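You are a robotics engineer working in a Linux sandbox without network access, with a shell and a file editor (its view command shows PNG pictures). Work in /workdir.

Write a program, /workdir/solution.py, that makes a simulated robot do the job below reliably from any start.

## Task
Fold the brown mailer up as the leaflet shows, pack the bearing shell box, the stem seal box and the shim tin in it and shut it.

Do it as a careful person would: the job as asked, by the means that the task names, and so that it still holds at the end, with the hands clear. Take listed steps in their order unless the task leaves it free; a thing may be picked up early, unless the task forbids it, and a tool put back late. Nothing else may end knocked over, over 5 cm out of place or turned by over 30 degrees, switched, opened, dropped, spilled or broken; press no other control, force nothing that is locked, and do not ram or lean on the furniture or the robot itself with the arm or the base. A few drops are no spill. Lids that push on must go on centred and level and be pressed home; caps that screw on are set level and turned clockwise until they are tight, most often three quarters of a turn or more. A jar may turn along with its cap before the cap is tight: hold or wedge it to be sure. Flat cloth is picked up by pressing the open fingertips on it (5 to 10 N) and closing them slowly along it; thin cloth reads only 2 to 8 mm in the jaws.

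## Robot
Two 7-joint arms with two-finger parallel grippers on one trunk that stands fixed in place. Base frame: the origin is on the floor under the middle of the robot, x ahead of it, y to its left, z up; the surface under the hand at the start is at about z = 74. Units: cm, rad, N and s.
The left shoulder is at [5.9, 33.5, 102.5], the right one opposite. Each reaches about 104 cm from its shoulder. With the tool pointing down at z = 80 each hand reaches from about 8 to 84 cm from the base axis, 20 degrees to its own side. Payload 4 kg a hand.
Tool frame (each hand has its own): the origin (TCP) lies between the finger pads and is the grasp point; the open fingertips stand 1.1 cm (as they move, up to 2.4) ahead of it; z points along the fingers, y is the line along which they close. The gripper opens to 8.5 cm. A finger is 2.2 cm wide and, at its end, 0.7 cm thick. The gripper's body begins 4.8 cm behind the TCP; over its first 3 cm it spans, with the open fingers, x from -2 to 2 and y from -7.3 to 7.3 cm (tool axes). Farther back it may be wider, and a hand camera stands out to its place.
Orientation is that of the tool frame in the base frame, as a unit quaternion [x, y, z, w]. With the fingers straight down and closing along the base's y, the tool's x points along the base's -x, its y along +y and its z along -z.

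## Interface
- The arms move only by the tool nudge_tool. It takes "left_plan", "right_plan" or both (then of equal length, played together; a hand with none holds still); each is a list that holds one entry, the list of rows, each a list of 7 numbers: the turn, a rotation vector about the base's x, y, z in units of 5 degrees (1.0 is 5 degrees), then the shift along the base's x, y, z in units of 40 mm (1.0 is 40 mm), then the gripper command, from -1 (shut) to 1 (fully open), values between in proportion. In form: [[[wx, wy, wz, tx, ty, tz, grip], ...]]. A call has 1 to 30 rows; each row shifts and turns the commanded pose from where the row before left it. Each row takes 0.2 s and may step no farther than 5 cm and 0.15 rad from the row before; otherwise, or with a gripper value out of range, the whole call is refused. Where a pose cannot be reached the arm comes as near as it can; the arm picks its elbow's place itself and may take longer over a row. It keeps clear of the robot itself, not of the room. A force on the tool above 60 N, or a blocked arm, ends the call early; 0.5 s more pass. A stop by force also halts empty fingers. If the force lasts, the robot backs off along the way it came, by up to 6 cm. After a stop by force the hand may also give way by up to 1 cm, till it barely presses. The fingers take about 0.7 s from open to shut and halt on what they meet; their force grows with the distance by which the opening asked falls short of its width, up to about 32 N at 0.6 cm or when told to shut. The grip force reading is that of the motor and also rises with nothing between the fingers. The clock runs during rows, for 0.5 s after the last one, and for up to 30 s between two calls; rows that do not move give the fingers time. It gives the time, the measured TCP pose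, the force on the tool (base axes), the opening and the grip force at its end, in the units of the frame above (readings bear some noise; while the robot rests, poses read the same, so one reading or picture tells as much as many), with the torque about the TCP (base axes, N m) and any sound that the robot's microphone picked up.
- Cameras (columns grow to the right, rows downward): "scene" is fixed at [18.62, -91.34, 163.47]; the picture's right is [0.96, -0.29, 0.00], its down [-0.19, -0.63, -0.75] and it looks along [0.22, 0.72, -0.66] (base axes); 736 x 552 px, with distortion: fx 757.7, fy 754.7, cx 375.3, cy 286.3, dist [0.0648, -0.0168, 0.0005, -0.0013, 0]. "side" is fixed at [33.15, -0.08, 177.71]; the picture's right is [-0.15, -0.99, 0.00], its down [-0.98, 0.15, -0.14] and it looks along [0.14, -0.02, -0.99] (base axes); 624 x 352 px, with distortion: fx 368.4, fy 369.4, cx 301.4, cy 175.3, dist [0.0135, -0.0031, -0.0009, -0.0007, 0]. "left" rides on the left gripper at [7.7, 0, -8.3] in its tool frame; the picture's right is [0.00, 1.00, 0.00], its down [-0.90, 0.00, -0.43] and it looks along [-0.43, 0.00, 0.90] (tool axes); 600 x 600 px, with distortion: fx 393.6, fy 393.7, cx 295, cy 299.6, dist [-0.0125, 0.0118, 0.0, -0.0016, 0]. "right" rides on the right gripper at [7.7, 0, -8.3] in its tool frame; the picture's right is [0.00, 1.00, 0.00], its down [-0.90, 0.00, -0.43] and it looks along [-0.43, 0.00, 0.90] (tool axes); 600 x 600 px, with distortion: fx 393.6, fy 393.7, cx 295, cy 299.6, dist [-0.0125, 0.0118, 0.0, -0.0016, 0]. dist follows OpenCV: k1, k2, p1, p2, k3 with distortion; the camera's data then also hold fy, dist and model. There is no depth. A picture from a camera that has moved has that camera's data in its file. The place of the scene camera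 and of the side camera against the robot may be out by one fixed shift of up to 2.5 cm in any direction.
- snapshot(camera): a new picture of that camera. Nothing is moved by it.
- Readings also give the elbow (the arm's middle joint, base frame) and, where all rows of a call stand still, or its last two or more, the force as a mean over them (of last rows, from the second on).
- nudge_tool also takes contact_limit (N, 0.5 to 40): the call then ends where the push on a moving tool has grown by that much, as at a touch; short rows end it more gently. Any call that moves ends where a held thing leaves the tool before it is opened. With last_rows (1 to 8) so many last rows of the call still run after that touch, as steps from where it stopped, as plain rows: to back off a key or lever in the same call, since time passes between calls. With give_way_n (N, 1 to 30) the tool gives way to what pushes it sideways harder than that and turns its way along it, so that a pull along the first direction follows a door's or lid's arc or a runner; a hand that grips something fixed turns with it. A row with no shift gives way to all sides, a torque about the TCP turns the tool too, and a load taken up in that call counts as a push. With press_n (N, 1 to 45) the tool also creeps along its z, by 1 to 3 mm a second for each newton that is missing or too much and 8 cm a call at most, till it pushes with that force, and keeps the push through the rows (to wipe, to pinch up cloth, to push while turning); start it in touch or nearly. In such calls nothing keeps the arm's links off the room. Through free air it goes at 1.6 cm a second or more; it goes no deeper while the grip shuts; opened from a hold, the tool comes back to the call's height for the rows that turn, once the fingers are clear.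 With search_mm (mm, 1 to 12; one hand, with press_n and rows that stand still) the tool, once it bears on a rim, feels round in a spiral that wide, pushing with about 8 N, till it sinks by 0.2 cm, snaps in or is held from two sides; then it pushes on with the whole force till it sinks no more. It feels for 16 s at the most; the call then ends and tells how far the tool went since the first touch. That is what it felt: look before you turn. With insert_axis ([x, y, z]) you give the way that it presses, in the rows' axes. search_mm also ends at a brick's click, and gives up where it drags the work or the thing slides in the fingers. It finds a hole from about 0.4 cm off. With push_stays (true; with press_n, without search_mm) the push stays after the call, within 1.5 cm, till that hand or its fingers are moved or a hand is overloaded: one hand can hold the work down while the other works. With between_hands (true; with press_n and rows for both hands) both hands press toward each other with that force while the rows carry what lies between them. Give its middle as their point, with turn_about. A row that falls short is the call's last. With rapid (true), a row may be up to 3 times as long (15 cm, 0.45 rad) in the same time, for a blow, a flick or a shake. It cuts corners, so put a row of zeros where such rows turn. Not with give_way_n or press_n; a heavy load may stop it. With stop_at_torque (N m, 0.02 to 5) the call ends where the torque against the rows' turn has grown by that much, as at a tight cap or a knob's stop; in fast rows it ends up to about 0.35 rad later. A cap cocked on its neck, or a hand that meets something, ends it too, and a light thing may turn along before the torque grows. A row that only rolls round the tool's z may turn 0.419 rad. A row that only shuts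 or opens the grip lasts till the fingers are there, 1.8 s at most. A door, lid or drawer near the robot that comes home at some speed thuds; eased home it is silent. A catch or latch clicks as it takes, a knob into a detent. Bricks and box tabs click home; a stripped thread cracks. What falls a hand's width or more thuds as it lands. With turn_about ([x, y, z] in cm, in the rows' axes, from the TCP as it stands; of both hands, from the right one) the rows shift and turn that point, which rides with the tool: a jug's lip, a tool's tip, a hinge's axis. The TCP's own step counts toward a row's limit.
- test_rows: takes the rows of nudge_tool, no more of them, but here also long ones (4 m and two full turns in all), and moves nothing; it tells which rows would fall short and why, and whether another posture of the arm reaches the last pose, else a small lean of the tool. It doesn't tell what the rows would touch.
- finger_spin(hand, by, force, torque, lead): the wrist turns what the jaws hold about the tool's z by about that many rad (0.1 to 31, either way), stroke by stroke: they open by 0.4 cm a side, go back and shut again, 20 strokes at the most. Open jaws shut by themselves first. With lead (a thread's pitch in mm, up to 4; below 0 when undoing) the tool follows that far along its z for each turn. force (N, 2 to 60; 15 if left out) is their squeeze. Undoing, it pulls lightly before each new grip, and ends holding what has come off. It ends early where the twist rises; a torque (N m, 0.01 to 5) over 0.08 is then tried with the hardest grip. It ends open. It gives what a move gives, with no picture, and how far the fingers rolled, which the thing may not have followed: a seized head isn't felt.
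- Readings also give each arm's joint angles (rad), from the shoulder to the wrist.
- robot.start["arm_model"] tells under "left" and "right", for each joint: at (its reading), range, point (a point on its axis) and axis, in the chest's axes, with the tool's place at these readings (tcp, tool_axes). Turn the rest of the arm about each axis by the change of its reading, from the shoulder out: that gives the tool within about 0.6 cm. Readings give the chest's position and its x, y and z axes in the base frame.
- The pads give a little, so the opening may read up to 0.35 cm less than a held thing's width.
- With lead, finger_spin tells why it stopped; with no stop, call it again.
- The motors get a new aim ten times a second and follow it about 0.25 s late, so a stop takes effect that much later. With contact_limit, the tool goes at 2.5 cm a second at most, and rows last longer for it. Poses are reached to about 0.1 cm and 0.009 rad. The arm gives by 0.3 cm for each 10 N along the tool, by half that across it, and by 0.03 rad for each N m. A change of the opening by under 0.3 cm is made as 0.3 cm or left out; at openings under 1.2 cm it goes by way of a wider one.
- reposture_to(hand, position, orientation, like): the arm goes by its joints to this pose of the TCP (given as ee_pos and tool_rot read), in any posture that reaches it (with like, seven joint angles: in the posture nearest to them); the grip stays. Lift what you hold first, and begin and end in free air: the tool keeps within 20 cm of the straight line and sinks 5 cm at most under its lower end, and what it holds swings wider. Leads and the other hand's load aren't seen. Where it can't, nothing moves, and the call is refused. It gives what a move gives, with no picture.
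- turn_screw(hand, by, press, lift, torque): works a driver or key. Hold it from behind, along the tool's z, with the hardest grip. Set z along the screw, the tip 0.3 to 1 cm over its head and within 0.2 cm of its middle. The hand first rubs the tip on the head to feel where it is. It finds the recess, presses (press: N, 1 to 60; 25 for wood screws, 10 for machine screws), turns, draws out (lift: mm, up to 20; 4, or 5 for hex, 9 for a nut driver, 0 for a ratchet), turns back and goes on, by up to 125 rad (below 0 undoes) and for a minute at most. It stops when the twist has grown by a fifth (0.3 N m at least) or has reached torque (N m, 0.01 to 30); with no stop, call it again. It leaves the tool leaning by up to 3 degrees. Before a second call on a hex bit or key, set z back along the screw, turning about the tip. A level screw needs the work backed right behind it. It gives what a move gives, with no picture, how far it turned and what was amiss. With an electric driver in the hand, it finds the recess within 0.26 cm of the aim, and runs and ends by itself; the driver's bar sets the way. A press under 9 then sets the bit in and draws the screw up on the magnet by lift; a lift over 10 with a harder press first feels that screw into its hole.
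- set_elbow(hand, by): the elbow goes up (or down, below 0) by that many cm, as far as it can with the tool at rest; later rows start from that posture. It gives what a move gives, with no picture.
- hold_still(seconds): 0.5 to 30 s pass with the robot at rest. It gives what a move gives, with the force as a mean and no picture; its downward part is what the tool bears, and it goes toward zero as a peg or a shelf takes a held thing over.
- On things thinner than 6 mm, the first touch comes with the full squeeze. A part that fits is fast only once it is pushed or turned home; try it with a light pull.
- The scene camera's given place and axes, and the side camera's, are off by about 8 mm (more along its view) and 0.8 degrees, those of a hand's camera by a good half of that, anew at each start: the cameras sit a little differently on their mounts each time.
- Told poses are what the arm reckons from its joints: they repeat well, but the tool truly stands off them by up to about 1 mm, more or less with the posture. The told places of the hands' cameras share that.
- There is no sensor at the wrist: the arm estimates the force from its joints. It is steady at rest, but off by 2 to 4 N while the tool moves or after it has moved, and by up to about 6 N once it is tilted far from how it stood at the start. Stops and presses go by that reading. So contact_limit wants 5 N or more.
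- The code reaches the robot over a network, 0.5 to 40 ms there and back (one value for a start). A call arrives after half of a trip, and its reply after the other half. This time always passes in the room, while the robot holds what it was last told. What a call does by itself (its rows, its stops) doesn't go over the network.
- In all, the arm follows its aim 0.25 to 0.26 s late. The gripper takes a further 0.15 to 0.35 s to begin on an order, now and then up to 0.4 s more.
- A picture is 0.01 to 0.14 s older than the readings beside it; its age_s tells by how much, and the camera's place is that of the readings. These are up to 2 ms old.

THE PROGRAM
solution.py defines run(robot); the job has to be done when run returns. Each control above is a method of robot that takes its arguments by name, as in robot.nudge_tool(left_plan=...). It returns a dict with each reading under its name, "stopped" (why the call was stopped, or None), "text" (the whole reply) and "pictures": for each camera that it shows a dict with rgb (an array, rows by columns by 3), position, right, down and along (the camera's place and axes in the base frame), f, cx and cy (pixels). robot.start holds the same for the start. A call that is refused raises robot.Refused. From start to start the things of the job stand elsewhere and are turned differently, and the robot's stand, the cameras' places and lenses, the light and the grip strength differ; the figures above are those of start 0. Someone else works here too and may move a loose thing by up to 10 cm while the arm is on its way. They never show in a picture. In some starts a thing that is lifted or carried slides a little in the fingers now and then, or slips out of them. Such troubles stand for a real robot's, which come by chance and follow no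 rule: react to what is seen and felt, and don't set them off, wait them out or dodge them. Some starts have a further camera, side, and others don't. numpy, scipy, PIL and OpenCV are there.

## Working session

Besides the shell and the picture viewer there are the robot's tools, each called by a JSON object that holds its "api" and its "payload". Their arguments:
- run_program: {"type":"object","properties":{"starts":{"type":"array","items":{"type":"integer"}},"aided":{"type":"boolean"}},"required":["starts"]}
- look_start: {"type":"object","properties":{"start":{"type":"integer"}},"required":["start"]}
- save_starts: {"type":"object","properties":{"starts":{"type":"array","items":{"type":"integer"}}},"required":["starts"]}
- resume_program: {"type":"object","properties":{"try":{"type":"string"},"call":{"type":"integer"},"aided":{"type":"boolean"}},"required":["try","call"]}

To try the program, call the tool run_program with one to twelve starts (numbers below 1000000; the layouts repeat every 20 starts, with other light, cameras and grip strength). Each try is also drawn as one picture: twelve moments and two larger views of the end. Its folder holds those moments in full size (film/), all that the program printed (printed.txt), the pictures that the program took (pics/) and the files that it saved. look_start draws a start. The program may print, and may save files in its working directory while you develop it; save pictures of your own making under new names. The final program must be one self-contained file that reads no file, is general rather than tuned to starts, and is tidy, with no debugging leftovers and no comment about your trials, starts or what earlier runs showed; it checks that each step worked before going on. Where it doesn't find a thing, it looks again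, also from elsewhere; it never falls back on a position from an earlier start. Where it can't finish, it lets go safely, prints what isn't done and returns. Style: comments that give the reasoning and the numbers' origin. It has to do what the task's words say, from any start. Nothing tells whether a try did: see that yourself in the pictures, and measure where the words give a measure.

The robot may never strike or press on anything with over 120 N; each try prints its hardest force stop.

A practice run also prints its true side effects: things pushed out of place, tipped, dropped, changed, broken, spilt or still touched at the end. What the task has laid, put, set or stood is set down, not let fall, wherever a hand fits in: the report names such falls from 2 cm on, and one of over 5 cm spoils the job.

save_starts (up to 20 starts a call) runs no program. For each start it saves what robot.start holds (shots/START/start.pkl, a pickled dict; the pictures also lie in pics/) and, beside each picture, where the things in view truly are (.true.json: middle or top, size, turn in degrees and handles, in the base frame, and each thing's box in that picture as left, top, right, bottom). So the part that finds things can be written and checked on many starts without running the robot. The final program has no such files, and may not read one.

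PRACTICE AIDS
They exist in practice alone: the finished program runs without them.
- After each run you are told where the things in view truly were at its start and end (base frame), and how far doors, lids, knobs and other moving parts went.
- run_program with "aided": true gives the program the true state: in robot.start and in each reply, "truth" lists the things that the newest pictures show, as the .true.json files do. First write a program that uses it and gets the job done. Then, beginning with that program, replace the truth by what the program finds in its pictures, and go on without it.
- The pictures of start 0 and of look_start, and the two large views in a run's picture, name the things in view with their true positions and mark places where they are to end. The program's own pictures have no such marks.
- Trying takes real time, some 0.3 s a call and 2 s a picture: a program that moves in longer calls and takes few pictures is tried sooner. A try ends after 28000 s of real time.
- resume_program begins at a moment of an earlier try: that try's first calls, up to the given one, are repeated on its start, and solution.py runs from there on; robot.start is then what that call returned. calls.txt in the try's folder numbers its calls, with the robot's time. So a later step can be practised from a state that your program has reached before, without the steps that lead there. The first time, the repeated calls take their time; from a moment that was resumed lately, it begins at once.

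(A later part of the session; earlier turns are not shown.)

{"api": "run_program", "payload": {"starts": [21,23,24,30,32,35,36,38], "aided": true}}

```text
start 21: the program ran to its end; ended at 33 s after 21 calls; force stops 0; side effects: none; picture: runs/048_start21/film.png
truly, at the start (base frame, cm): brown mailer middle [55.2, -7.3, 74.1], turned -87.0 degrees; bearing shell box middle [67.4, -33.8, 74.8], turned -107.0 degrees; brown mailer inside top [55.6, -7.3, 74.3], turned -87.0 degrees; stem seal box middle [85.7, 18.1, 74.8], turned -107.0 degrees; shim tin middle [55.0, -38.8, 74.8], turned -100.0 degrees; brown mailer left inner wall middle [54.1, 14.0, 74.1], turned to 0.0 degrees (shut 90.0, open 0.0); brown mailer left wall top middle [54.3, 10.3, 74.1], turned to 0.0 degrees (shut 90.0, open 0.0); brown mailer left outer wall middle [54.5, 6.5, 74.1], turned to 0.0 degrees (shut 90.0, open 0.0); brown mailer left front ear middle [45.1, 4.9, 74.1], turned to -0.0 degrees (shut 90.0, open 0.0); brown mailer left back ear middle [64.0, 5.9, 74.1], turned to 0.0 degrees (shut 90.0, open 0.0); brown mailer right front ear middle [46.4, -20.5, 74.1], turned to -0.0 degrees (shut 90.0, open 0.0); brown mailer right inner wall middle [56.3, -28.6, 74.1], turned to 0.0 degrees (shut 90.0, open 0.0); brown mailer right wall top middle [56.1, -24.9, 74.1], turned to 0.0 degrees (shut 90.0, open 0.0); brown mailer right outer wall middle [55.9, -21.1, 74.1], turned to 0.0 degrees (shut 90.0, open 0.0); brown mailer front wall middle [45.6, -7.8, 74.1], turned to 0.0 degrees (shut 90.0, open 0.0); brown mailer left lid wing middle [73.6, 5.4, 74.1], turned to 0.0 degrees (shut 90.0, open 0.0)
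truly, at the end (base frame, cm): brown mailer middle [55.2, -7.3, 74.1], turned -87.0 degrees; bearing shell box middle [67.4, -33.8, 74.8], turned -107.0 degrees; brown mailer inside top [55.6, -7.3, 74.3], turned -87.0 degrees; stem seal box middle [85.7, 18.1, 74.8], turned -107.0 degrees; shim tin middle [55.0, -38.8, 74.8], turned -100.0 degrees; brown mailer right inner wall middle [56.3, -28.6, 74.1], turned to 0.0 degrees (shut 90.0, open 0.0); brown mailer right wall top middle [56.1, -24.9, 74.1], turned to 0.0 degrees (shut 90.0, open 0.0); brown mailer right outer wall middle [55.9, -21.1, 74.1], turned to 0.0 degrees (shut 90.0, open 0.0); brown mailer right front ear middle [46.4, -20.5, 74.1], turned to -0.0 degrees (shut 90.0, open 0.0); brown mailer right back ear middle [65.3, -19.6, 74.1], turned to 0.0 degrees (shut 90.0, open 0.0); brown mailer left lid wing middle [73.6, 5.4, 74.1], turned to 0.0 degrees (shut 90.0, open 0.0); brown mailer left back ear middle [64.0, 5.9, 74.1], turned to 0.0 degrees (shut 90.0, open 0.0); brown mailer left inner wall middle [54.1, 14.0, 74.1], turned to 0.0 degrees (shut 90.0, open 0.0); brown mailer left wall top middle [54.3, 10.3, 74.1], turned to 0.0 degrees (shut 90.0, open 0.0); brown mailer left outer wall middle [54.5, 6.5, 74.1], turned to 0.0 degrees (shut 90.0, open 0.0); brown mailer right lid wing middle [74.9, -18.1, 74.1], turned to 0.0 degrees (shut 90.0, open 0.0)
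truly, parts that move: brown mailer left inner wall turns from 90 (shut) to 0 (open) degrees: 0 at the start, 0 to 0 on the way, 0 at the end; brown mailer left wall top turns from 90 (shut) to 0 (open) degrees: 0 at the start, 0 to 0 on the way, 0 at the end; brown mailer left outer wall turns from 90 (shut) to 0 (open) degrees: 0 at the start, 0 to 0 on the way, 0 at the end; brown mailer left front ear turns from 90 (shut) to 0 (open) degrees: -0 at the start, -0 to -0 on the way, -0 at the end; brown mailer left back ear turns from 90 (shut) to 0 (open) degrees: 0 at the start, 0 to 0 on the way, 0 at the end; brown mailer right front ear turns from 90 (shut) to 0 (open) degrees: -0 at the start, -0 to -0 on the way, -0 at the end; brown mailer right inner wall turns from 90 (shut) to 0 (open) degrees: 0 at the start, 0 to 0 on the way, 0 at the end; brown mailer right wall top turns from 90 (shut) to 0 (open) degrees: 0 at the start, 0 to 0 on the way, 0 at the end
  note: left hand out of reach, approached as far as the arm can: row 11 (row 11: joint 4 at its end (1 is at the shoulder); short by 0.7 cm and 0.035 rad)
FAILED a pose was out of reach
at fail t=33 [55.2 -7.3  0.1] 3 t0 F=180 | L [-1  1  0] R [0 2 0]

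start 23: the program ran to its end; ended at 34 s after 22 calls; force stops 0; side effects: none; picture: runs/048_start23/film.png
truly, at the start (base frame, cm): brown mailer middle [37.4, 1.9, 74.1], turned -110.0 degrees; bearing shell box middle [55.0, -23.7, 74.8], turned 11.0 degrees; brown mailer inside top [37.8, 1.7, 74.3], turned -110.0 degrees; stem seal box middle [64.7, 39.5, 74.8], turned -2.0 degrees; shim tin middle [42.4, -31.3, 74.8], turned -121.0 degrees; brown mailer left inner wall middle [44.7, 21.9, 74.1], turned to 0.0 degrees (shut 90.0, open 0.0); brown mailer left wall top middle [43.4, 18.4, 74.1], turned to 0.0 degrees (shut 90.0, open 0.0); brown mailer left outer wall middle [42.1, 14.8, 74.1], turned to 0.0 degrees (shut 90.0, open 0.0); brown mailer left back ear middle [50.7, 10.6, 74.1], turned to 0.0 degrees (shut 90.0, open 0.0); brown mailer left lid wing middle [59.4, 6.4, 74.1], turned to 0.0 degrees (shut 90.0, open 0.0); brown mailer left front ear middle [32.9, 17.1, 74.1], turned to -0.0 degrees (shut 90.0, open 0.0); brown mailer right back ear middle [41.9, -13.4, 74.1], turned to 0.0 degrees (shut 90.0, open 0.0); brown mailer right inner wall middle [30.1, -18.1, 74.1], turned to 0.0 degrees (shut 90.0, open 0.0); brown mailer right wall top middle [31.4, -14.6, 74.1], turned to 0.0 degrees (shut 90.0, open 0.0); brown mailer right lid wing middle [51.3, -15.7, 74.1], turned to 0.0 degrees (shut 90.0, open 0.0); brown mailer right outer wall middle [32.7, -11.1, 74.1], turned to 0.0 degrees (shut 90.0, open 0.0)
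truly, at the end (base frame, cm): brown mailer middle [37.4, 1.9, 74.1], turned -110.0 degrees; bearing shell box middle [55.0, -23.7, 74.8], turned 11.0 degrees; brown mailer inside top [37.8, 1.7, 74.3], turned -110.0 degrees; stem seal box middle [64.7, 39.5, 74.8], turned -2.0 degrees; shim tin middle [42.4, -31.3, 74.8], turned -121.0 degrees; brown mailer right inner wall middle [30.1, -18.1, 74.1], turned to 0.0 degrees (shut 90.0, open 0.0); brown mailer right back ear middle [41.9, -13.4, 74.1], turned to 0.0 degrees (shut 90.0, open 0.0); brown mailer right lid wing middle [51.3, -15.7, 74.1], turned to 0.0 degrees (shut 90.0, open 0.0); brown mailer right wall top middle [31.4, -14.6, 74.1], turned to 0.0 degrees (shut 90.0, open 0.0); brown mailer right outer wall middle [32.7, -11.1, 74.1], turned to 0.0 degrees (shut 90.0, open 0.0); brown mailer left inner wall middle [44.7, 21.9, 74.1], turned to 0.0 degrees (shut 90.0, open 0.0); brown mailer lid middle [55.3, -4.7, 74.1], turned to -0.0 degrees (shut 90.0, open 0.0); brown mailer left wall top middle [43.4, 18.4, 74.1], turned to 0.0 degrees (shut 90.0, open 0.0); mailer leaflet middle [83.6, 11.2, 87.3], turned -93.0 degrees; brown mailer back wall middle [46.5, -1.4, 74.1], turned to -0.0 degrees (shut 90.0, open 0.0); brown mailer right front ear middle [24.1, -6.9, 74.1], turned to -0.0 degrees (shut 90.0, open 0.0)
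truly, parts that move: brown mailer left inner wall turns from 90 (shut) to 0 (open) degrees: 0 at the start, 0 to 0 on the way, 0 at the end; brown mailer left wall top turns from 90 (shut) to 0 (open) degrees: 0 at the start, 0 to 0 on the way, 0 at the end; brown mailer left outer wall turns from 90 (shut) to 0 (open) degrees: 0 at the start, 0 to 0 on the way, 0 at the end; brown mailer left back ear turns from 90 (shut) to 0 (open) degrees: 0 at the start, 0 to 0 on the way, 0 at the end; brown mailer left lid wing turns from 90 (shut) to 0 (open) degrees: 0 at the start, 0 to 0 on the way, 0 at the end; brown mailer left front ear turns from 90 (shut) to 0 (open) degrees: -0 at the start, -0 to -0 on the way, -0 at the end; brown mailer right back ear turns from 90 (shut) to 0 (open) degrees: 0 at the start, 0 to 0 on the way, 0 at the end; brown mailer right inner wall turns from 90 (shut) to 0 (open) degrees: 0 at the start, 0 to 0 on the way, 0 at the end

start 24: the program ran to its end; ended at 7 s after 7 calls; force stops 0; side effects: none; picture: runs/048_start24/film.png
truly, at the start (base frame, cm): brown mailer middle [52.8, -15.3, 74.1], turned -69.0 degrees; bearing shell box middle [54.2, -48.3, 74.8], turned 100.0 degrees; brown mailer inside top [53.2, -15.1, 74.3], turned -69.0 degrees; stem seal box middle [67.7, 14.1, 74.8], turned 71.0 degrees; shim tin middle [47.3, -36.9, 74.8], turned 134.0 degrees; brown mailer right front ear middle [48.6, -30.6, 74.1], turned to -0.0 degrees (shut 90.0, open 0.0); brown mailer right inner wall middle [60.5, -35.1, 74.1], turned to 0.0 degrees (shut 90.0, open 0.0); brown mailer left front ear middle [39.3, -6.8, 74.1], turned to -0.0 degrees (shut 90.0, open 0.0); brown mailer right wall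 top middle [59.1, -31.7, 74.1], turned to 0.0 degrees (shut 90.0, open 0.0); brown mailer left wall top middle [46.4, 1.1, 74.1], turned to 0.0 degrees (shut 90.0, open 0.0); brown mailer left inner wall middle [45.1, 4.6, 74.1], turned to 0.0 degrees (shut 90.0, open 0.0); brown mailer left outer wall middle [47.8, -2.4, 74.1], turned to 0.0 degrees (shut 90.0, open 0.0); brown mailer right outer wall middle [57.8, -28.1, 74.1], turned to 0.0 degrees (shut 90.0, open 0.0); brown mailer front wall middle [43.9, -18.7, 74.1], turned to 0.0 degrees (shut 90.0, open 0.0); brown mailer left back ear middle [57.0, 0.1, 74.1], turned to 0.0 degrees (shut 90.0, open 0.0); brown mailer right back ear middle [66.2, -23.7, 74.1], turned to 0.0 degrees (shut 90.0, open 0.0)
truly, at the end (base frame, cm): brown mailer middle [52.8, -15.3, 74.1], turned -69.0 degrees; bearing shell box middle [54.2, -48.3, 74.8], turned 100.0 degrees; brown mailer inside top [53.2, -15.1, 74.3], turned -69.0 degrees; stem seal box middle [67.7, 14.1, 74.8], turned 71.0 degrees; shim tin middle [47.3, -36.9, 74.8], turned 134.0 degrees; brown mailer right wall top middle [59.1, -31.7, 74.1], turned to 0.0 degrees (shut 90.0, open 0.0); brown mailer right front ear middle [48.6, -30.6, 74.1], turned to -0.0 degrees (shut 90.0, open 0.0); brown mailer right outer wall middle [57.8, -28.1, 74.1], turned to 0.0 degrees (shut 90.0, open 0.0); brown mailer right inner wall middle [60.5, -35.1, 74.1], turned to 0.0 degrees (shut 90.0, open 0.0); brown mailer left inner wall middle [45.1, 4.6, 74.1], turned to 0.0 degrees (shut 90.0, open 0.0); brown mailer left wall top middle [46.4, 1.1, 74.1], turned to 0.0 degrees (shut 90.0, open 0.0); brown mailer right back ear middle [66.2, -23.7, 74.1], turned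 to 0.0 degrees (shut 90.0, open 0.0); brown mailer left back ear middle [57.0, 0.1, 74.1], turned to 0.0 degrees (shut 90.0, open 0.0); brown mailer left outer wall middle [47.8, -2.4, 74.1], turned to 0.0 degrees (shut 90.0, open 0.0); brown mailer front wall middle [43.9, -18.7, 74.1], turned to 0.0 degrees (shut 90.0, open 0.0); brown mailer left lid wing middle [66.3, 2.6, 74.1], turned to 0.0 degrees (shut 90.0, open 0.0)
truly, parts that move: brown mailer right front ear turns from 90 (shut) to 0 (open) degrees: -0 at the start, -0 to -0 on the way, -0 at the end; brown mailer right inner wall turns from 90 (shut) to 0 (open) degrees: 0 at the start, 0 to 0 on the way, 0 at the end; brown mailer left front ear turns from 90 (shut) to 0 (open) degrees: -0 at the start, -0 to -0 on the way, -0 at the end; brown mailer right wall top turns from 90 (shut) to 0 (open) degrees: 0 at the start, 0 to 0 on the way, 0 at the end; brown mailer left wall top turns from 90 (shut) to 0 (open) degrees: 0 at the start, 0 to 0 on the way, 0 at the end; brown mailer left inner wall turns from 90 (shut) to 0 (open) degrees: 0 at the start, 0 to 0 on the way, 0 at the end; brown mailer left outer wall turns from 90 (shut) to 0 (open) degrees: 0 at the start, 0 to 0 on the way, 0 at the end; brown mailer right outer wall turns from 90 (shut) to 0 (open) degrees: 0 at the start, 0 to 0 on the way, 0 at the end
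  note: right hand out of reach, approached as far as the arm can: row 9 (row 9: joint 6, 7 at its end (1 is at the shoulder); short by 0.4 cm and 0.07 rad)
FAILED a pose was out of reach
at fail t=7 [ 52.8 -15.3   0.1] 21 t0  | L [-2  0 -1] R [ 0  0 -1]

start 30: the program ran to its end; ended at 9 s after 7 calls; force stops 0; side effects: none; picture: runs/048_start30/film.png
truly, at the start (base frame, cm): brown mailer middle [37.9, -15.1, 74.1], turned -75.0 degrees; bearing shell box middle [43.6, -42.1, 74.8], turned 7.0 degrees; brown mailer inside top [38.2, -15.0, 74.3], turned -75.0 degrees; stem seal box middle [53.8, 16.7, 74.8], turned -77.0 degrees; shim tin middle [33.0, -41.0, 74.8], turned 71.0 degrees; brown mailer left outer wall middle [34.3, -1.8, 74.1], turned to 0.0 degrees (shut 90.0, open 0.0); brown mailer left wall top middle [33.3, 1.9, 74.1], turned to 0.0 degrees (shut 90.0, open 0.0); brown mailer left back ear middle [43.7, -0.3, 74.1], turned to 0.0 degrees (shut 90.0, open 0.0); brown mailer left inner wall middle [32.3, 5.5, 74.1], turned to 0.0 degrees (shut 90.0, open 0.0); brown mailer left front ear middle [25.4, -5.2, 74.1], turned to -0.0 degrees (shut 90.0, open 0.0); brown mailer right inner wall middle [43.4, -35.7, 74.1], turned to 0.0 degrees (shut 90.0, open 0.0); brown mailer back wall middle [47.1, -12.6, 74.1], turned to 0.0 degrees (shut 90.0, open 0.0); brown mailer left lid wing middle [53.2, 1.3, 74.1], turned to 0.0 degrees (shut 90.0, open 0.0); brown mailer right wall top middle [42.4, -32.1, 74.1], turned to 0.0 degrees (shut 90.0, open 0.0); brown mailer front wall middle [28.6, -17.6, 74.1], turned to 0.0 degrees (shut 90.0, open 0.0); brown mailer lid middle [56.2, -10.1, 74.1], turned to -0.0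 degrees (shut 90.0, open 0.0)
truly, at the end (base frame, cm): brown mailer middle [37.9, -15.1, 74.1], turned -75.0 degrees; bearing shell box middle [43.6, -42.1, 74.8], turned 7.0 degrees; brown mailer inside top [38.2, -15.0, 74.3], turned -75.0 degrees; stem seal box middle [53.8, 16.7, 74.8], turned -77.0 degrees; shim tin middle [33.0, -41.0, 74.8], turned 71.0 degrees; brown mailer right wall top middle [42.4, -32.1, 74.1], turned to 0.0 degrees (shut 90.0, open 0.0); brown mailer right inner wall middle [43.4, -35.7, 74.1], turned to 0.0 degrees (shut 90.0, open 0.0); brown mailer right outer wall middle [41.4, -28.4, 74.1], turned to 0.0 degrees (shut 90.0, open 0.0); brown mailer left inner wall middle [32.3, 5.5, 74.1], turned to 0.0 degrees (shut 90.0, open 0.0); brown mailer left wall top middle [33.3, 1.9, 74.1], turned to 0.0 degrees (shut 90.0, open 0.0); brown mailer right back ear middle [50.3, -24.9, 74.1], turned to 0.0 degrees (shut 90.0, open 0.0); brown mailer left back ear middle [43.7, -0.3, 74.1], turned to 0.0 degrees (shut 90.0, open 0.0); brown mailer left outer wall middle [34.3, -1.8, 74.1], turned to 0.0 degrees (shut 90.0, open 0.0); brown mailer right front ear middle [32.0, -29.9, 74.1], turned to 0.0 degrees (shut 90.0, open 0.0); brown mailer left lid wing middle [53.2, 1.3, 74.1], turned to 0.0 degrees (shut 90.0, open 0.0); brown mailer left front ear middle [25.4, -5.2, 74.1], turned to -0.0 degrees (shut 90.0, open 0.0)
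truly, parts that move: brown mailer left outer wall turns from 90 (shut) to 0 (open) degrees: 0 at the start, 0 to 0 on the way, 0 at the end; brown mailer left wall top turns from 90 (shut) to 0 (open) degrees: 0 at the start, 0 to 0 on the way, 0 at the end; brown mailer left back ear turns from 90 (shut) to 0 (open) degrees: 0 at the start, 0 to 0 on the way, 0 at the end; brown mailer left inner wall turns from 90 (shut) to 0 (open) degrees: 0 at the start, 0 to 0 on the way, 0 at the end; brown mailer left front ear turns from 90 (shut) to 0 (open) degrees: -0 at the start, -0 to -0 on the way, -0 at the end; brown mailer right inner wall turns from 90 (shut) to 0 (open) degrees: 0 at the start, 0 to 0 on the way, 0 at the end; brown mailer back wall turns from 90 (shut) to 0 (open) degrees: 0 at the start, 0 to 0 on the way, 0 at the end; brown mailer left lid wing turns from 90 (shut) to 0 (open) degrees: 0 at the start, 0 to 0 on the way, 0 at the end
  note: right hand out of reach, approached as far as the arm can: row 12 (row 12: joint 6, 7 at its end (1 is at the shoulder); short by 0.6 cm and 0.087 rad)
FAILED a pose was out of reach
at fail t=9 [ 37.9 -15.1   0.1] 15 t0 F=180 | L [ 1  0 -1] R [0 0 1]

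start 32: the program ran to its end; ended at 9 s after 7 calls; force stops 0; side effects: none; picture: runs/048_start32/film.png
truly, at the start (base frame, cm): brown mailer middle [44.9, -22.4, 74.1], turned -97.0 degrees; bearing shell box middle [54.2, -45.9, 74.8], turned -30.0 degrees; brown mailer inside top [45.3, -22.4, 74.3], turned -97.0 degrees; stem seal box middle [58.2, 20.9, 74.8], turned 17.0 degrees; shim tin middle [63.5, -44.2, 74.8], turned 5.0 degrees; brown mailer left front ear middle [37.2, -8.5, 74.1], turned to -0.0 degrees (shut 90.0, open 0.0); brown mailer left wall top middle [47.2, -4.9, 74.1], turned to 0.0 degrees (shut 90.0, open 0.0); brown mailer left inner wall middle [47.6, -1.2, 74.1], turned to 0.0 degrees (shut 90.0, open 0.0); brown mailer left outer wall middle [46.7, -8.7, 74.1], turned to 0.0 degrees (shut 90.0, open 0.0); brown mailer right inner wall middle [42.2, -43.5, 74.1], turned to 0.0 degrees (shut 90.0, open 0.0); brown mailer right wall top middle [42.7, -39.8, 74.1], turned to 0.0 degrees (shut 90.0, open 0.0); brown mailer right back ear middle [52.7, -36.2, 74.1], turned to 0.0 degrees (shut 90.0, open 0.0); brown mailer right outer wall middle [43.2, -36.1, 74.1], turned to 0.0 degrees (shut 90.0, open 0.0); brown mailer front wall middle [35.4, -21.2, 74.1], turned to 0.0 degrees (shut 90.0, open 0.0); brown mailer right lid wing middle [62.4, -36.5, 74.1], turned to 0.0 degrees (shut 90.0, open 0.0); brown mailer left back ear middle [55.9, -10.9, 74.1], turned to 0.0 degrees (shut 90.0, open 0.0)
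truly, at the end (base frame, cm): brown mailer middle [44.9, -22.4, 74.1], turned -97.0 degrees; bearing shell box middle [54.2, -45.9, 74.8], turned -30.0 degrees; brown mailer inside top [45.3, -22.4, 74.3], turned -97.0 degrees; stem seal box middle [58.2, 20.9, 74.8], turned 17.0 degrees; shim tin middle [63.5, -44.2, 74.8], turned 5.0 degrees; brown mailer right outer wall middle [43.2, -36.1, 74.1], turned to 0.0 degrees (shut 90.0, open 0.0); brown mailer right wall top middle [42.7, -39.8, 74.1], turned to 0.0 degrees (shut 90.0, open 0.0); brown mailer left inner wall middle [47.6, -1.2, 74.1], turned to 0.0 degrees (shut 90.0, open 0.0); brown mailer right inner wall middle [42.2, -43.5, 74.1], turned to 0.0 degrees (shut 90.0, open 0.0); brown mailer right back ear middle [52.7, -36.2, 74.1], turned to 0.0 degrees (shut 90.0, open 0.0); brown mailer left wall top middle [47.2, -4.9, 74.1], turned to 0.0 degrees (shut 90.0, open 0.0); brown mailer right front ear middle [33.9, -33.8, 74.1], turned to -0.0 degrees (shut 90.0, open 0.0); brown mailer left outer wall middle [46.7, -8.7, 74.1], turned to 0.0 degrees (shut 90.0, open 0.0); brown mailer back wall middle [54.5, -23.6, 74.1], turned to -0.0 degrees (shut 90.0, open 0.0); brown mailer right lid wing middle [62.4, -36.5, 74.1], turned to 0.0 degrees (shut 90.0, open 0.0); brown mailer left front ear middle [37.2, -8.5, 74.1], turned to -0.0 degrees (shut 90.0, open 0.0)
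truly, parts that move: brown mailer left front ear turns from 90 (shut) to 0 (open) degrees: -0 at the start, -0 to -0 on the way, -0 at the end; brown mailer left wall top turns from 90 (shut) to 0 (open) degrees: 0 at the start, 0 to 0 on the way, 0 at the end; brown mailer left inner wall turns from 90 (shut) to 0 (open) degrees: 0 at the start, 0 to 0 on the way, 0 at the end; brown mailer left outer wall turns from 90 (shut) to 0 (open) degrees: 0 at the start, 0 to 0 on the way, 0 at the end; brown mailer right inner wall turns from 90 (shut) to 0 (open) degrees: 0 at the start, 0 to 0 on the way, 0 at the end; brown mailer right wall top turns from 90 (shut) to 0 (open) degrees: 0 at the start, 0 to 0 on the way, 0 at the end; brown mailer right back ear turns from 90 (shut) to 0 (open) degrees: 0 at the start, 0 to 0 on the way, 0 at the end; brown mailer right outer wall turns from 90 (shut) to 0 (open) degrees: 0 at the start, 0 to 0 on the way, 0 at the end
  note: right hand out of reach, approached as far as the arm can: row 11 (row 11: joint 6, 7 at its end (1 is at the shoulder); short by 0.8 cm and 0.105 rad)
FAILED a pose was out of reach
at fail t=9 [ 44.9 -22.4   0.1] -7 t0 F=180 | L [0 1 0] R [ 0 -1  0]

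start 35: the program ran to its end; ended at 10 s after 7 calls; force stops 0; side effects: none; picture: runs/048_start35/film.png
truly, at the start (base frame, cm): brown mailer middle [54.3, -0.3, 74.1], turned -117.0 degrees; bearing shell box middle [70.1, -27.5, 74.8], turned -124.0 degrees; brown mailer inside top [54.6, -0.4, 74.3], turned -117.0 degrees; stem seal box middle [72.4, 27.7, 74.8], turned -139.0 degrees; shim tin middle [69.1, -37.9, 74.8], turned 11.0 degrees; brown mailer left front ear middle [51.5, 15.4, 74.1], turned to -0.0 degrees (shut 90.0, open 0.0); brown mailer front wall middle [45.7, 4.0, 74.1], turned to 0.0 degrees (shut 90.0, open 0.0); brown mailer left outer wall middle [60.4, 12.1, 74.1], turned to 0.0 degrees (shut 90.0, open 0.0); brown mailer left wall top middle [62.1, 15.5, 74.1], turned to 0.0 degrees (shut 90.0, open 0.0); brown mailer right front ear middle [40.1, -7.5, 74.1], turned to -0.0 degrees (shut 90.0, open 0.0); brown mailer left inner wall middle [63.8, 18.8, 74.1], turned to 0.0 degrees (shut 90.0, open 0.0); brown mailer left back ear middle [68.4, 6.9, 74.1], turned to 0.0 degrees (shut 90.0, open 0.0); brown mailer back wall middle [62.9, -4.6, 74.1], turned to -0.0 degrees (shut 90.0, open 0.0); brown mailer right outer wall middle [48.1, -12.6, 74.1], turned to 0.0 degrees (shut 90.0, open 0.0); brown mailer right wall top middle [46.4, -16.0, 74.1], turned to 0.0 degrees (shut 90.0, open 0.0); brown mailer right back ear middle [57.0, -15.9, 74.1], turned to 0.0 degrees (shut 90.0, open 0.0)
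truly, at the end (base frame, cm): brown mailer middle [54.3, -0.3, 74.1], turned -117.0 degrees; bearing shell box middle [70.1, -27.5, 74.8], turned -124.0 degrees; brown mailer inside top [54.6, -0.4, 74.3], turned -117.0 degrees; stem seal box middle [72.4, 27.7, 74.8], turned -139.0 degrees; shim tin middle [69.1, -37.9, 74.8], turned 11.0 degrees; brown mailer left front ear middle [51.5, 15.4, 74.1], turned to -0.0 degrees (shut 90.0, open 0.0); brown mailer right inner wall middle [44.7, -19.3, 74.1], turned to 0.0 degrees (shut 90.0, open 0.0); brown mailer left inner wall middle [63.8, 18.8, 74.1], turned to 0.0 degrees (shut 90.0, open 0.0); brown mailer right wall top middle [46.4, -16.0, 74.1], turned to 0.0 degrees (shut 90.0, open 0.0); brown mailer left wall top middle [62.1, 15.5, 74.1], turned to 0.0 degrees (shut 90.0, open 0.0); brown mailer right back ear middle [57.0, -15.9, 74.1], turned to 0.0 degrees (shut 90.0, open 0.0); brown mailer left outer wall middle [60.4, 12.1, 74.1], turned to 0.0 degrees (shut 90.0, open 0.0); brown mailer right outer wall middle [48.1, -12.6, 74.1], turned to 0.0 degrees (shut 90.0, open 0.0); brown mailer right lid wing middle [66.1, -19.3, 74.1], turned to 0.0 degrees (shut 90.0, open 0.0); brown mailer right front ear middle [40.1, -7.5, 74.1], turned to -0.0 degrees (shut 90.0, open 0.0); brown mailer front wall middle [45.7, 4.0, 74.1], turned to 0.0 degrees (shut 90.0, open 0.0)
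truly, parts that move: brown mailer left front ear turns from 90 (shut) to 0 (open) degrees: -0 at the start, -0 to -0 on the way, -0 at the end; brown mailer front wall turns from 90 (shut) to 0 (open) degrees: 0 at the start, 0 to 0 on the way, 0 at the end; brown mailer left outer wall turns from 90 (shut) to 0 (open) degrees: 0 at the start, 0 to 0 on the way, 0 at the end; brown mailer left wall top turns from 90 (shut) to 0 (open) degrees: 0 at the start, 0 to 0 on the way, 0 at the end; brown mailer right front ear turns from 90 (shut) to 0 (open) degrees: -0 at the start, -0 to -0 on the way, -0 at the end; brown mailer left inner wall turns from 90 (shut) to 0 (open) degrees: 0 at the start, 0 to 0 on the way, 0 at the end; brown mailer left back ear turns from 90 (shut) to 0 (open) degrees: 0 at the start, 0 to 0 on the way, 0 at the end; brown mailer back wall turns from 90 (shut) to 0 (open) degrees: -0 at the start, -0 to -0 on the way, -0 at the end
  note: right hand out of reach, approached as far as the arm can: row 7 (row 7: joint 6, 7 at its end (1 is at the shoulder); short by 0.8 cm and 0.122 rad)
FAILED a pose was out of reach
at fail t=10 [54.3 -0.3  0.1] -27 t0  | L [ 0 -1  0] R [-1  0  0]

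start 36: the program ran to its end; ended at 31 s after 22 calls; force stops 0; side effects: none; picture: runs/048_start36/film.png
truly, at the start (base frame, cm): brown mailer middle [49.2, 6.4, 74.1], turned -56.0 degrees; bearing shell box middle [48.3, -29.4, 74.8], turned -146.0 degrees; brown mailer inside top [49.5, 6.6, 74.3], turned -56.0 degrees; stem seal box middle [55.4, 37.1, 74.8], turned -24.0 degrees; shim tin middle [67.6, -38.8, 74.8], turned -36.0 degrees; brown mailer right front ear middle [48.5, -9.5, 74.1], turned to -0.0 degrees (shut 90.0, open 0.0); brown mailer right inner wall middle [61.2, -11.2, 74.1], turned to 0.0 degrees (shut 90.0, open 0.0); brown mailer right wall top middle [59.1, -8.1, 74.1], turned to 0.0 degrees (shut 90.0, open 0.0); brown mailer right outer wall middle [56.9, -5.0, 74.1], turned to 0.0 degrees (shut 90.0, open 0.0); brown mailer left outer wall middle [41.4, 17.8, 74.1], turned to 0.0 degrees (shut 90.0, open 0.0); brown mailer left wall top middle [39.3, 20.9, 74.1], turned to 0.0 degrees (shut 90.0, open 0.0); brown mailer left front ear middle [34.2, 11.6, 74.1], turned to -0.0 degrees (shut 90.0, open 0.0); brown mailer front wall middle [41.3, 1.0, 74.1], turned to 0.0 degrees (shut 90.0, open 0.0); brown mailer left back ear middle [49.8, 22.3, 74.1], turned to 0.0 degrees (shut 90.0, open 0.0); brown mailer back wall middle [57.1, 11.8, 74.1], turned to -0.0 degrees (shut 90.0, open 0.0); brown mailer left inner wall middle [37.2, 24.0, 74.1], turned to 0.0 degrees (shut 90.0, open 0.0)
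truly, at the end (base frame, cm): brown mailer middle [49.2, 6.4, 74.1], turned -56.0 degrees; bearing shell box middle [48.3, -29.4, 74.8], turned -146.0 degrees; brown mailer inside top [49.5, 6.6, 74.3], turned -56.0 degrees; stem seal box middle [55.4, 37.1, 74.8], turned -24.0 degrees; shim tin middle [67.6, -38.8, 74.8], turned -36.0 degrees; brown mailer left lid wing middle [58.3, 26.9, 74.1], turned to 0.0 degrees (shut 90.0, open 0.0); brown mailer left back ear middle [49.8, 22.3, 74.1], turned to 0.0 degrees (shut 90.0, open 0.0); brown mailer lid middle [64.9, 17.1, 74.1], turned to -0.0 degrees (shut 90.0, open 0.0); brown mailer left inner wall middle [37.2, 24.0, 74.1], turned to 0.0 degrees (shut 90.0, open 0.0); brown mailer left wall top middle [39.3, 20.9, 74.1], turned to 0.0 degrees (shut 90.0, open 0.0); brown mailer tuck flap middle [72.4, 22.2, 74.1], turned to -0.0 degrees (shut 90.0, open 0.0); brown mailer left outer wall middle [41.4, 17.8, 74.1], turned to 0.0 degrees (shut 90.0, open 0.0); brown mailer back wall middle [57.1, 11.8, 74.1], turned to -0.0 degrees (shut 90.0, open 0.0); brown mailer right inner wall middle [61.2, -11.2, 74.1], turned to 0.0 degrees (shut 90.0, open 0.0); brown mailer right wall top middle [59.1, -8.1, 74.1], turned to 0.0 degrees (shut 90.0, open 0.0); brown mailer left front ear middle [34.2, 11.6, 74.1], turned to -0.0 degrees (shut 90.0, open 0.0)
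truly, parts that move: brown mailer right front ear turns from 90 (shut) to 0 (open) degrees: -0 at the start, -0 to -0 on the way, -0 at the end; brown mailer right inner wall turns from 90 (shut) to 0 (open) degrees: 0 at the start, 0 to 0 on the way, 0 at the end; brown mailer right wall top turns from 90 (shut) to 0 (open) degrees: 0 at the start, 0 to 0 on the way, 0 at the end; brown mailer right outer wall turns from 90 (shut) to 0 (open) degrees: 0 at the start, 0 to 0 on the way, 0 at the end; brown mailer left outer wall turns from 90 (shut) to 0 (open) degrees: 0 at the start, 0 to 0 on the way, 0 at the end; brown mailer left wall top turns from 90 (shut) to 0 (open) degrees: 0 at the start, 0 to 0 on the way, 0 at the end; brown mailer left front ear turns from 90 (shut) to 0 (open) degrees: -0 at the start, -0 to -0 on the way, -0 at the end; brown mailer front wall turns from 90 (shut) to 0 (open) degrees: 0 at the start, 0 to 0 on the way, 0 at the end

start 38: the program ran to its end; ended at 7 s after 7 calls; force stops 0; side effects: none; picture: runs/048_start38/film.png
truly, at the start (base frame, cm): brown mailer middle [41.6, -7.9, 74.1], turned -65.0 degrees; bearing shell box middle [46.1, -35.5, 74.8], turned 16.0 degrees; brown mailer inside top [41.9, -7.7, 74.3], turned -65.0 degrees; stem seal box middle [35.7, 26.4, 74.8], turned -37.0 degrees; shim tin middle [60.5, -27.4, 74.8], turned 150.0 degrees; brown mailer left lid wing middle [53.7, 10.9, 74.1], turned to 0.0 degrees (shut 90.0, open 0.0); brown mailer lid middle [58.8, 0.3, 74.1], turned to -0.0 degrees (shut 90.0, open 0.0); brown mailer left back ear middle [44.6, 7.7, 74.1], turned to 0.0 degrees (shut 90.0, open 0.0); brown mailer back wall middle [50.3, -3.8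, 74.1], turned to -0.0 degrees (shut 90.0, open 0.0); brown mailer right inner wall middle [50.7, -27.2, 74.1], turned to 0.0 degrees (shut 90.0, open 0.0); brown mailer tuck flap middle [67.0, 4.2, 74.1], turned to -0.0 degrees (shut 90.0, open 0.0); brown mailer right wall top middle [49.1, -23.8, 74.1], turned to 0.0 degrees (shut 90.0, open 0.0); brown mailer right outer wall middle [47.5, -20.4, 74.1], turned to 0.0 degrees (shut 90.0, open 0.0); brown mailer left outer wall middle [35.6, 4.5, 74.1], turned to 0.0 degrees (shut 90.0, open 0.0); brown mailer right lid wing middle [63.9, -10.3, 74.1], turned to 0.0 degrees (shut 90.0, open 0.0); brown mailer right front ear middle [38.5, -23.5, 74.1], turned to -0.0 degrees (shut 90.0, open 0.0)
truly, at the end (base frame, cm): brown mailer middle [41.6, -7.9, 74.1], turned -65.0 degrees; bearing shell box middle [46.1, -35.5, 74.8], turned 16.0 degrees; brown mailer inside top [41.9, -7.7, 74.3], turned -65.0 degrees; stem seal box middle [35.7, 26.4, 74.8], turned -37.0 degrees; shim tin middle [60.5, -27.4, 74.8], turned 150.0 degrees; brown mailer right inner wall middle [50.7, -27.2, 74.1], turned to 0.0 degrees (shut 90.0, open 0.0); brown mailer right wall top middle [49.1, -23.8, 74.1], turned to 0.0 degrees (shut 90.0, open 0.0); brown mailer right outer wall middle [47.5, -20.4, 74.1], turned to 0.0 degrees (shut 90.0, open 0.0); brown mailer left back ear middle [44.6, 7.7, 74.1], turned to 0.0 degrees (shut 90.0, open 0.0); brown mailer right front ear middle [38.5, -23.5, 74.1], turned to -0.0 degrees (shut 90.0, open 0.0); brown mailer left inner wall middle [32.4, 11.3, 74.1], turned to 0.0 degrees (shut 90.0, open 0.0); brown mailer left wall top middle [34.0, 8.0, 74.1], turned to 0.0 degrees (shut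 90.0, open 0.0); brown mailer left lid wing middle [53.7, 10.9, 74.1], turned to 0.0 degrees (shut 90.0, open 0.0); brown mailer left outer wall middle [35.6, 4.5, 74.1], turned to 0.0 degrees (shut 90.0, open 0.0); brown mailer right back ear middle [55.6, -15.4, 74.1], turned to 0.0 degrees (shut 90.0, open 0.0); brown mailer front wall middle [32.9, -12.0, 74.1], turned to 0.0 degrees (shut 90.0, open 0.0)
truly, parts that move: brown mailer left lid wing turns from 90 (shut) to 0 (open) degrees: 0 at the start, 0 to 0 on the way, 0 at the end; brown mailer lid turns from 90 (shut) to 0 (open) degrees: -0 at the start, -0 to -0 on the way, -0 at the end; brown mailer left back ear turns from 90 (shut) to 0 (open) degrees: 0 at the start, 0 to 0 on the way, 0 at the end; brown mailer back wall turns from 90 (shut) to 0 (open) degrees: -0 at the start, -0 to -0 on the way, -0 at the end; brown mailer right inner wall turns from 90 (shut) to 0 (open) degrees: 0 at the start, 0 to 0 on the way, 0 at the end; brown mailer tuck flap turns from 90 (shut) to 0 (open) degrees: -0 at the start, -0 to -0 on the way, -0 at the end; brown mailer right wall top turns from 90 (shut) to 0 (open) degrees: 0 at the start, 0 to 0 on the way, 0 at the end; brown mailer right outer wall turns from 90 (shut) to 0 (open) degrees: 0 at the start, 0 to 0 on the way, 0 at the end
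  note: right hand out of reach, approached as far as the arm can: row 10 (row 10: joint 6, 7 at its end (1 is at the shoulder); short by 0.5 cm and 0.087 rad)
FAILED a pose was out of reach
at fail t=7 [41.6 -7.9  0.1] 25 t0  | L [0 0 0] R [1 0 0]
```

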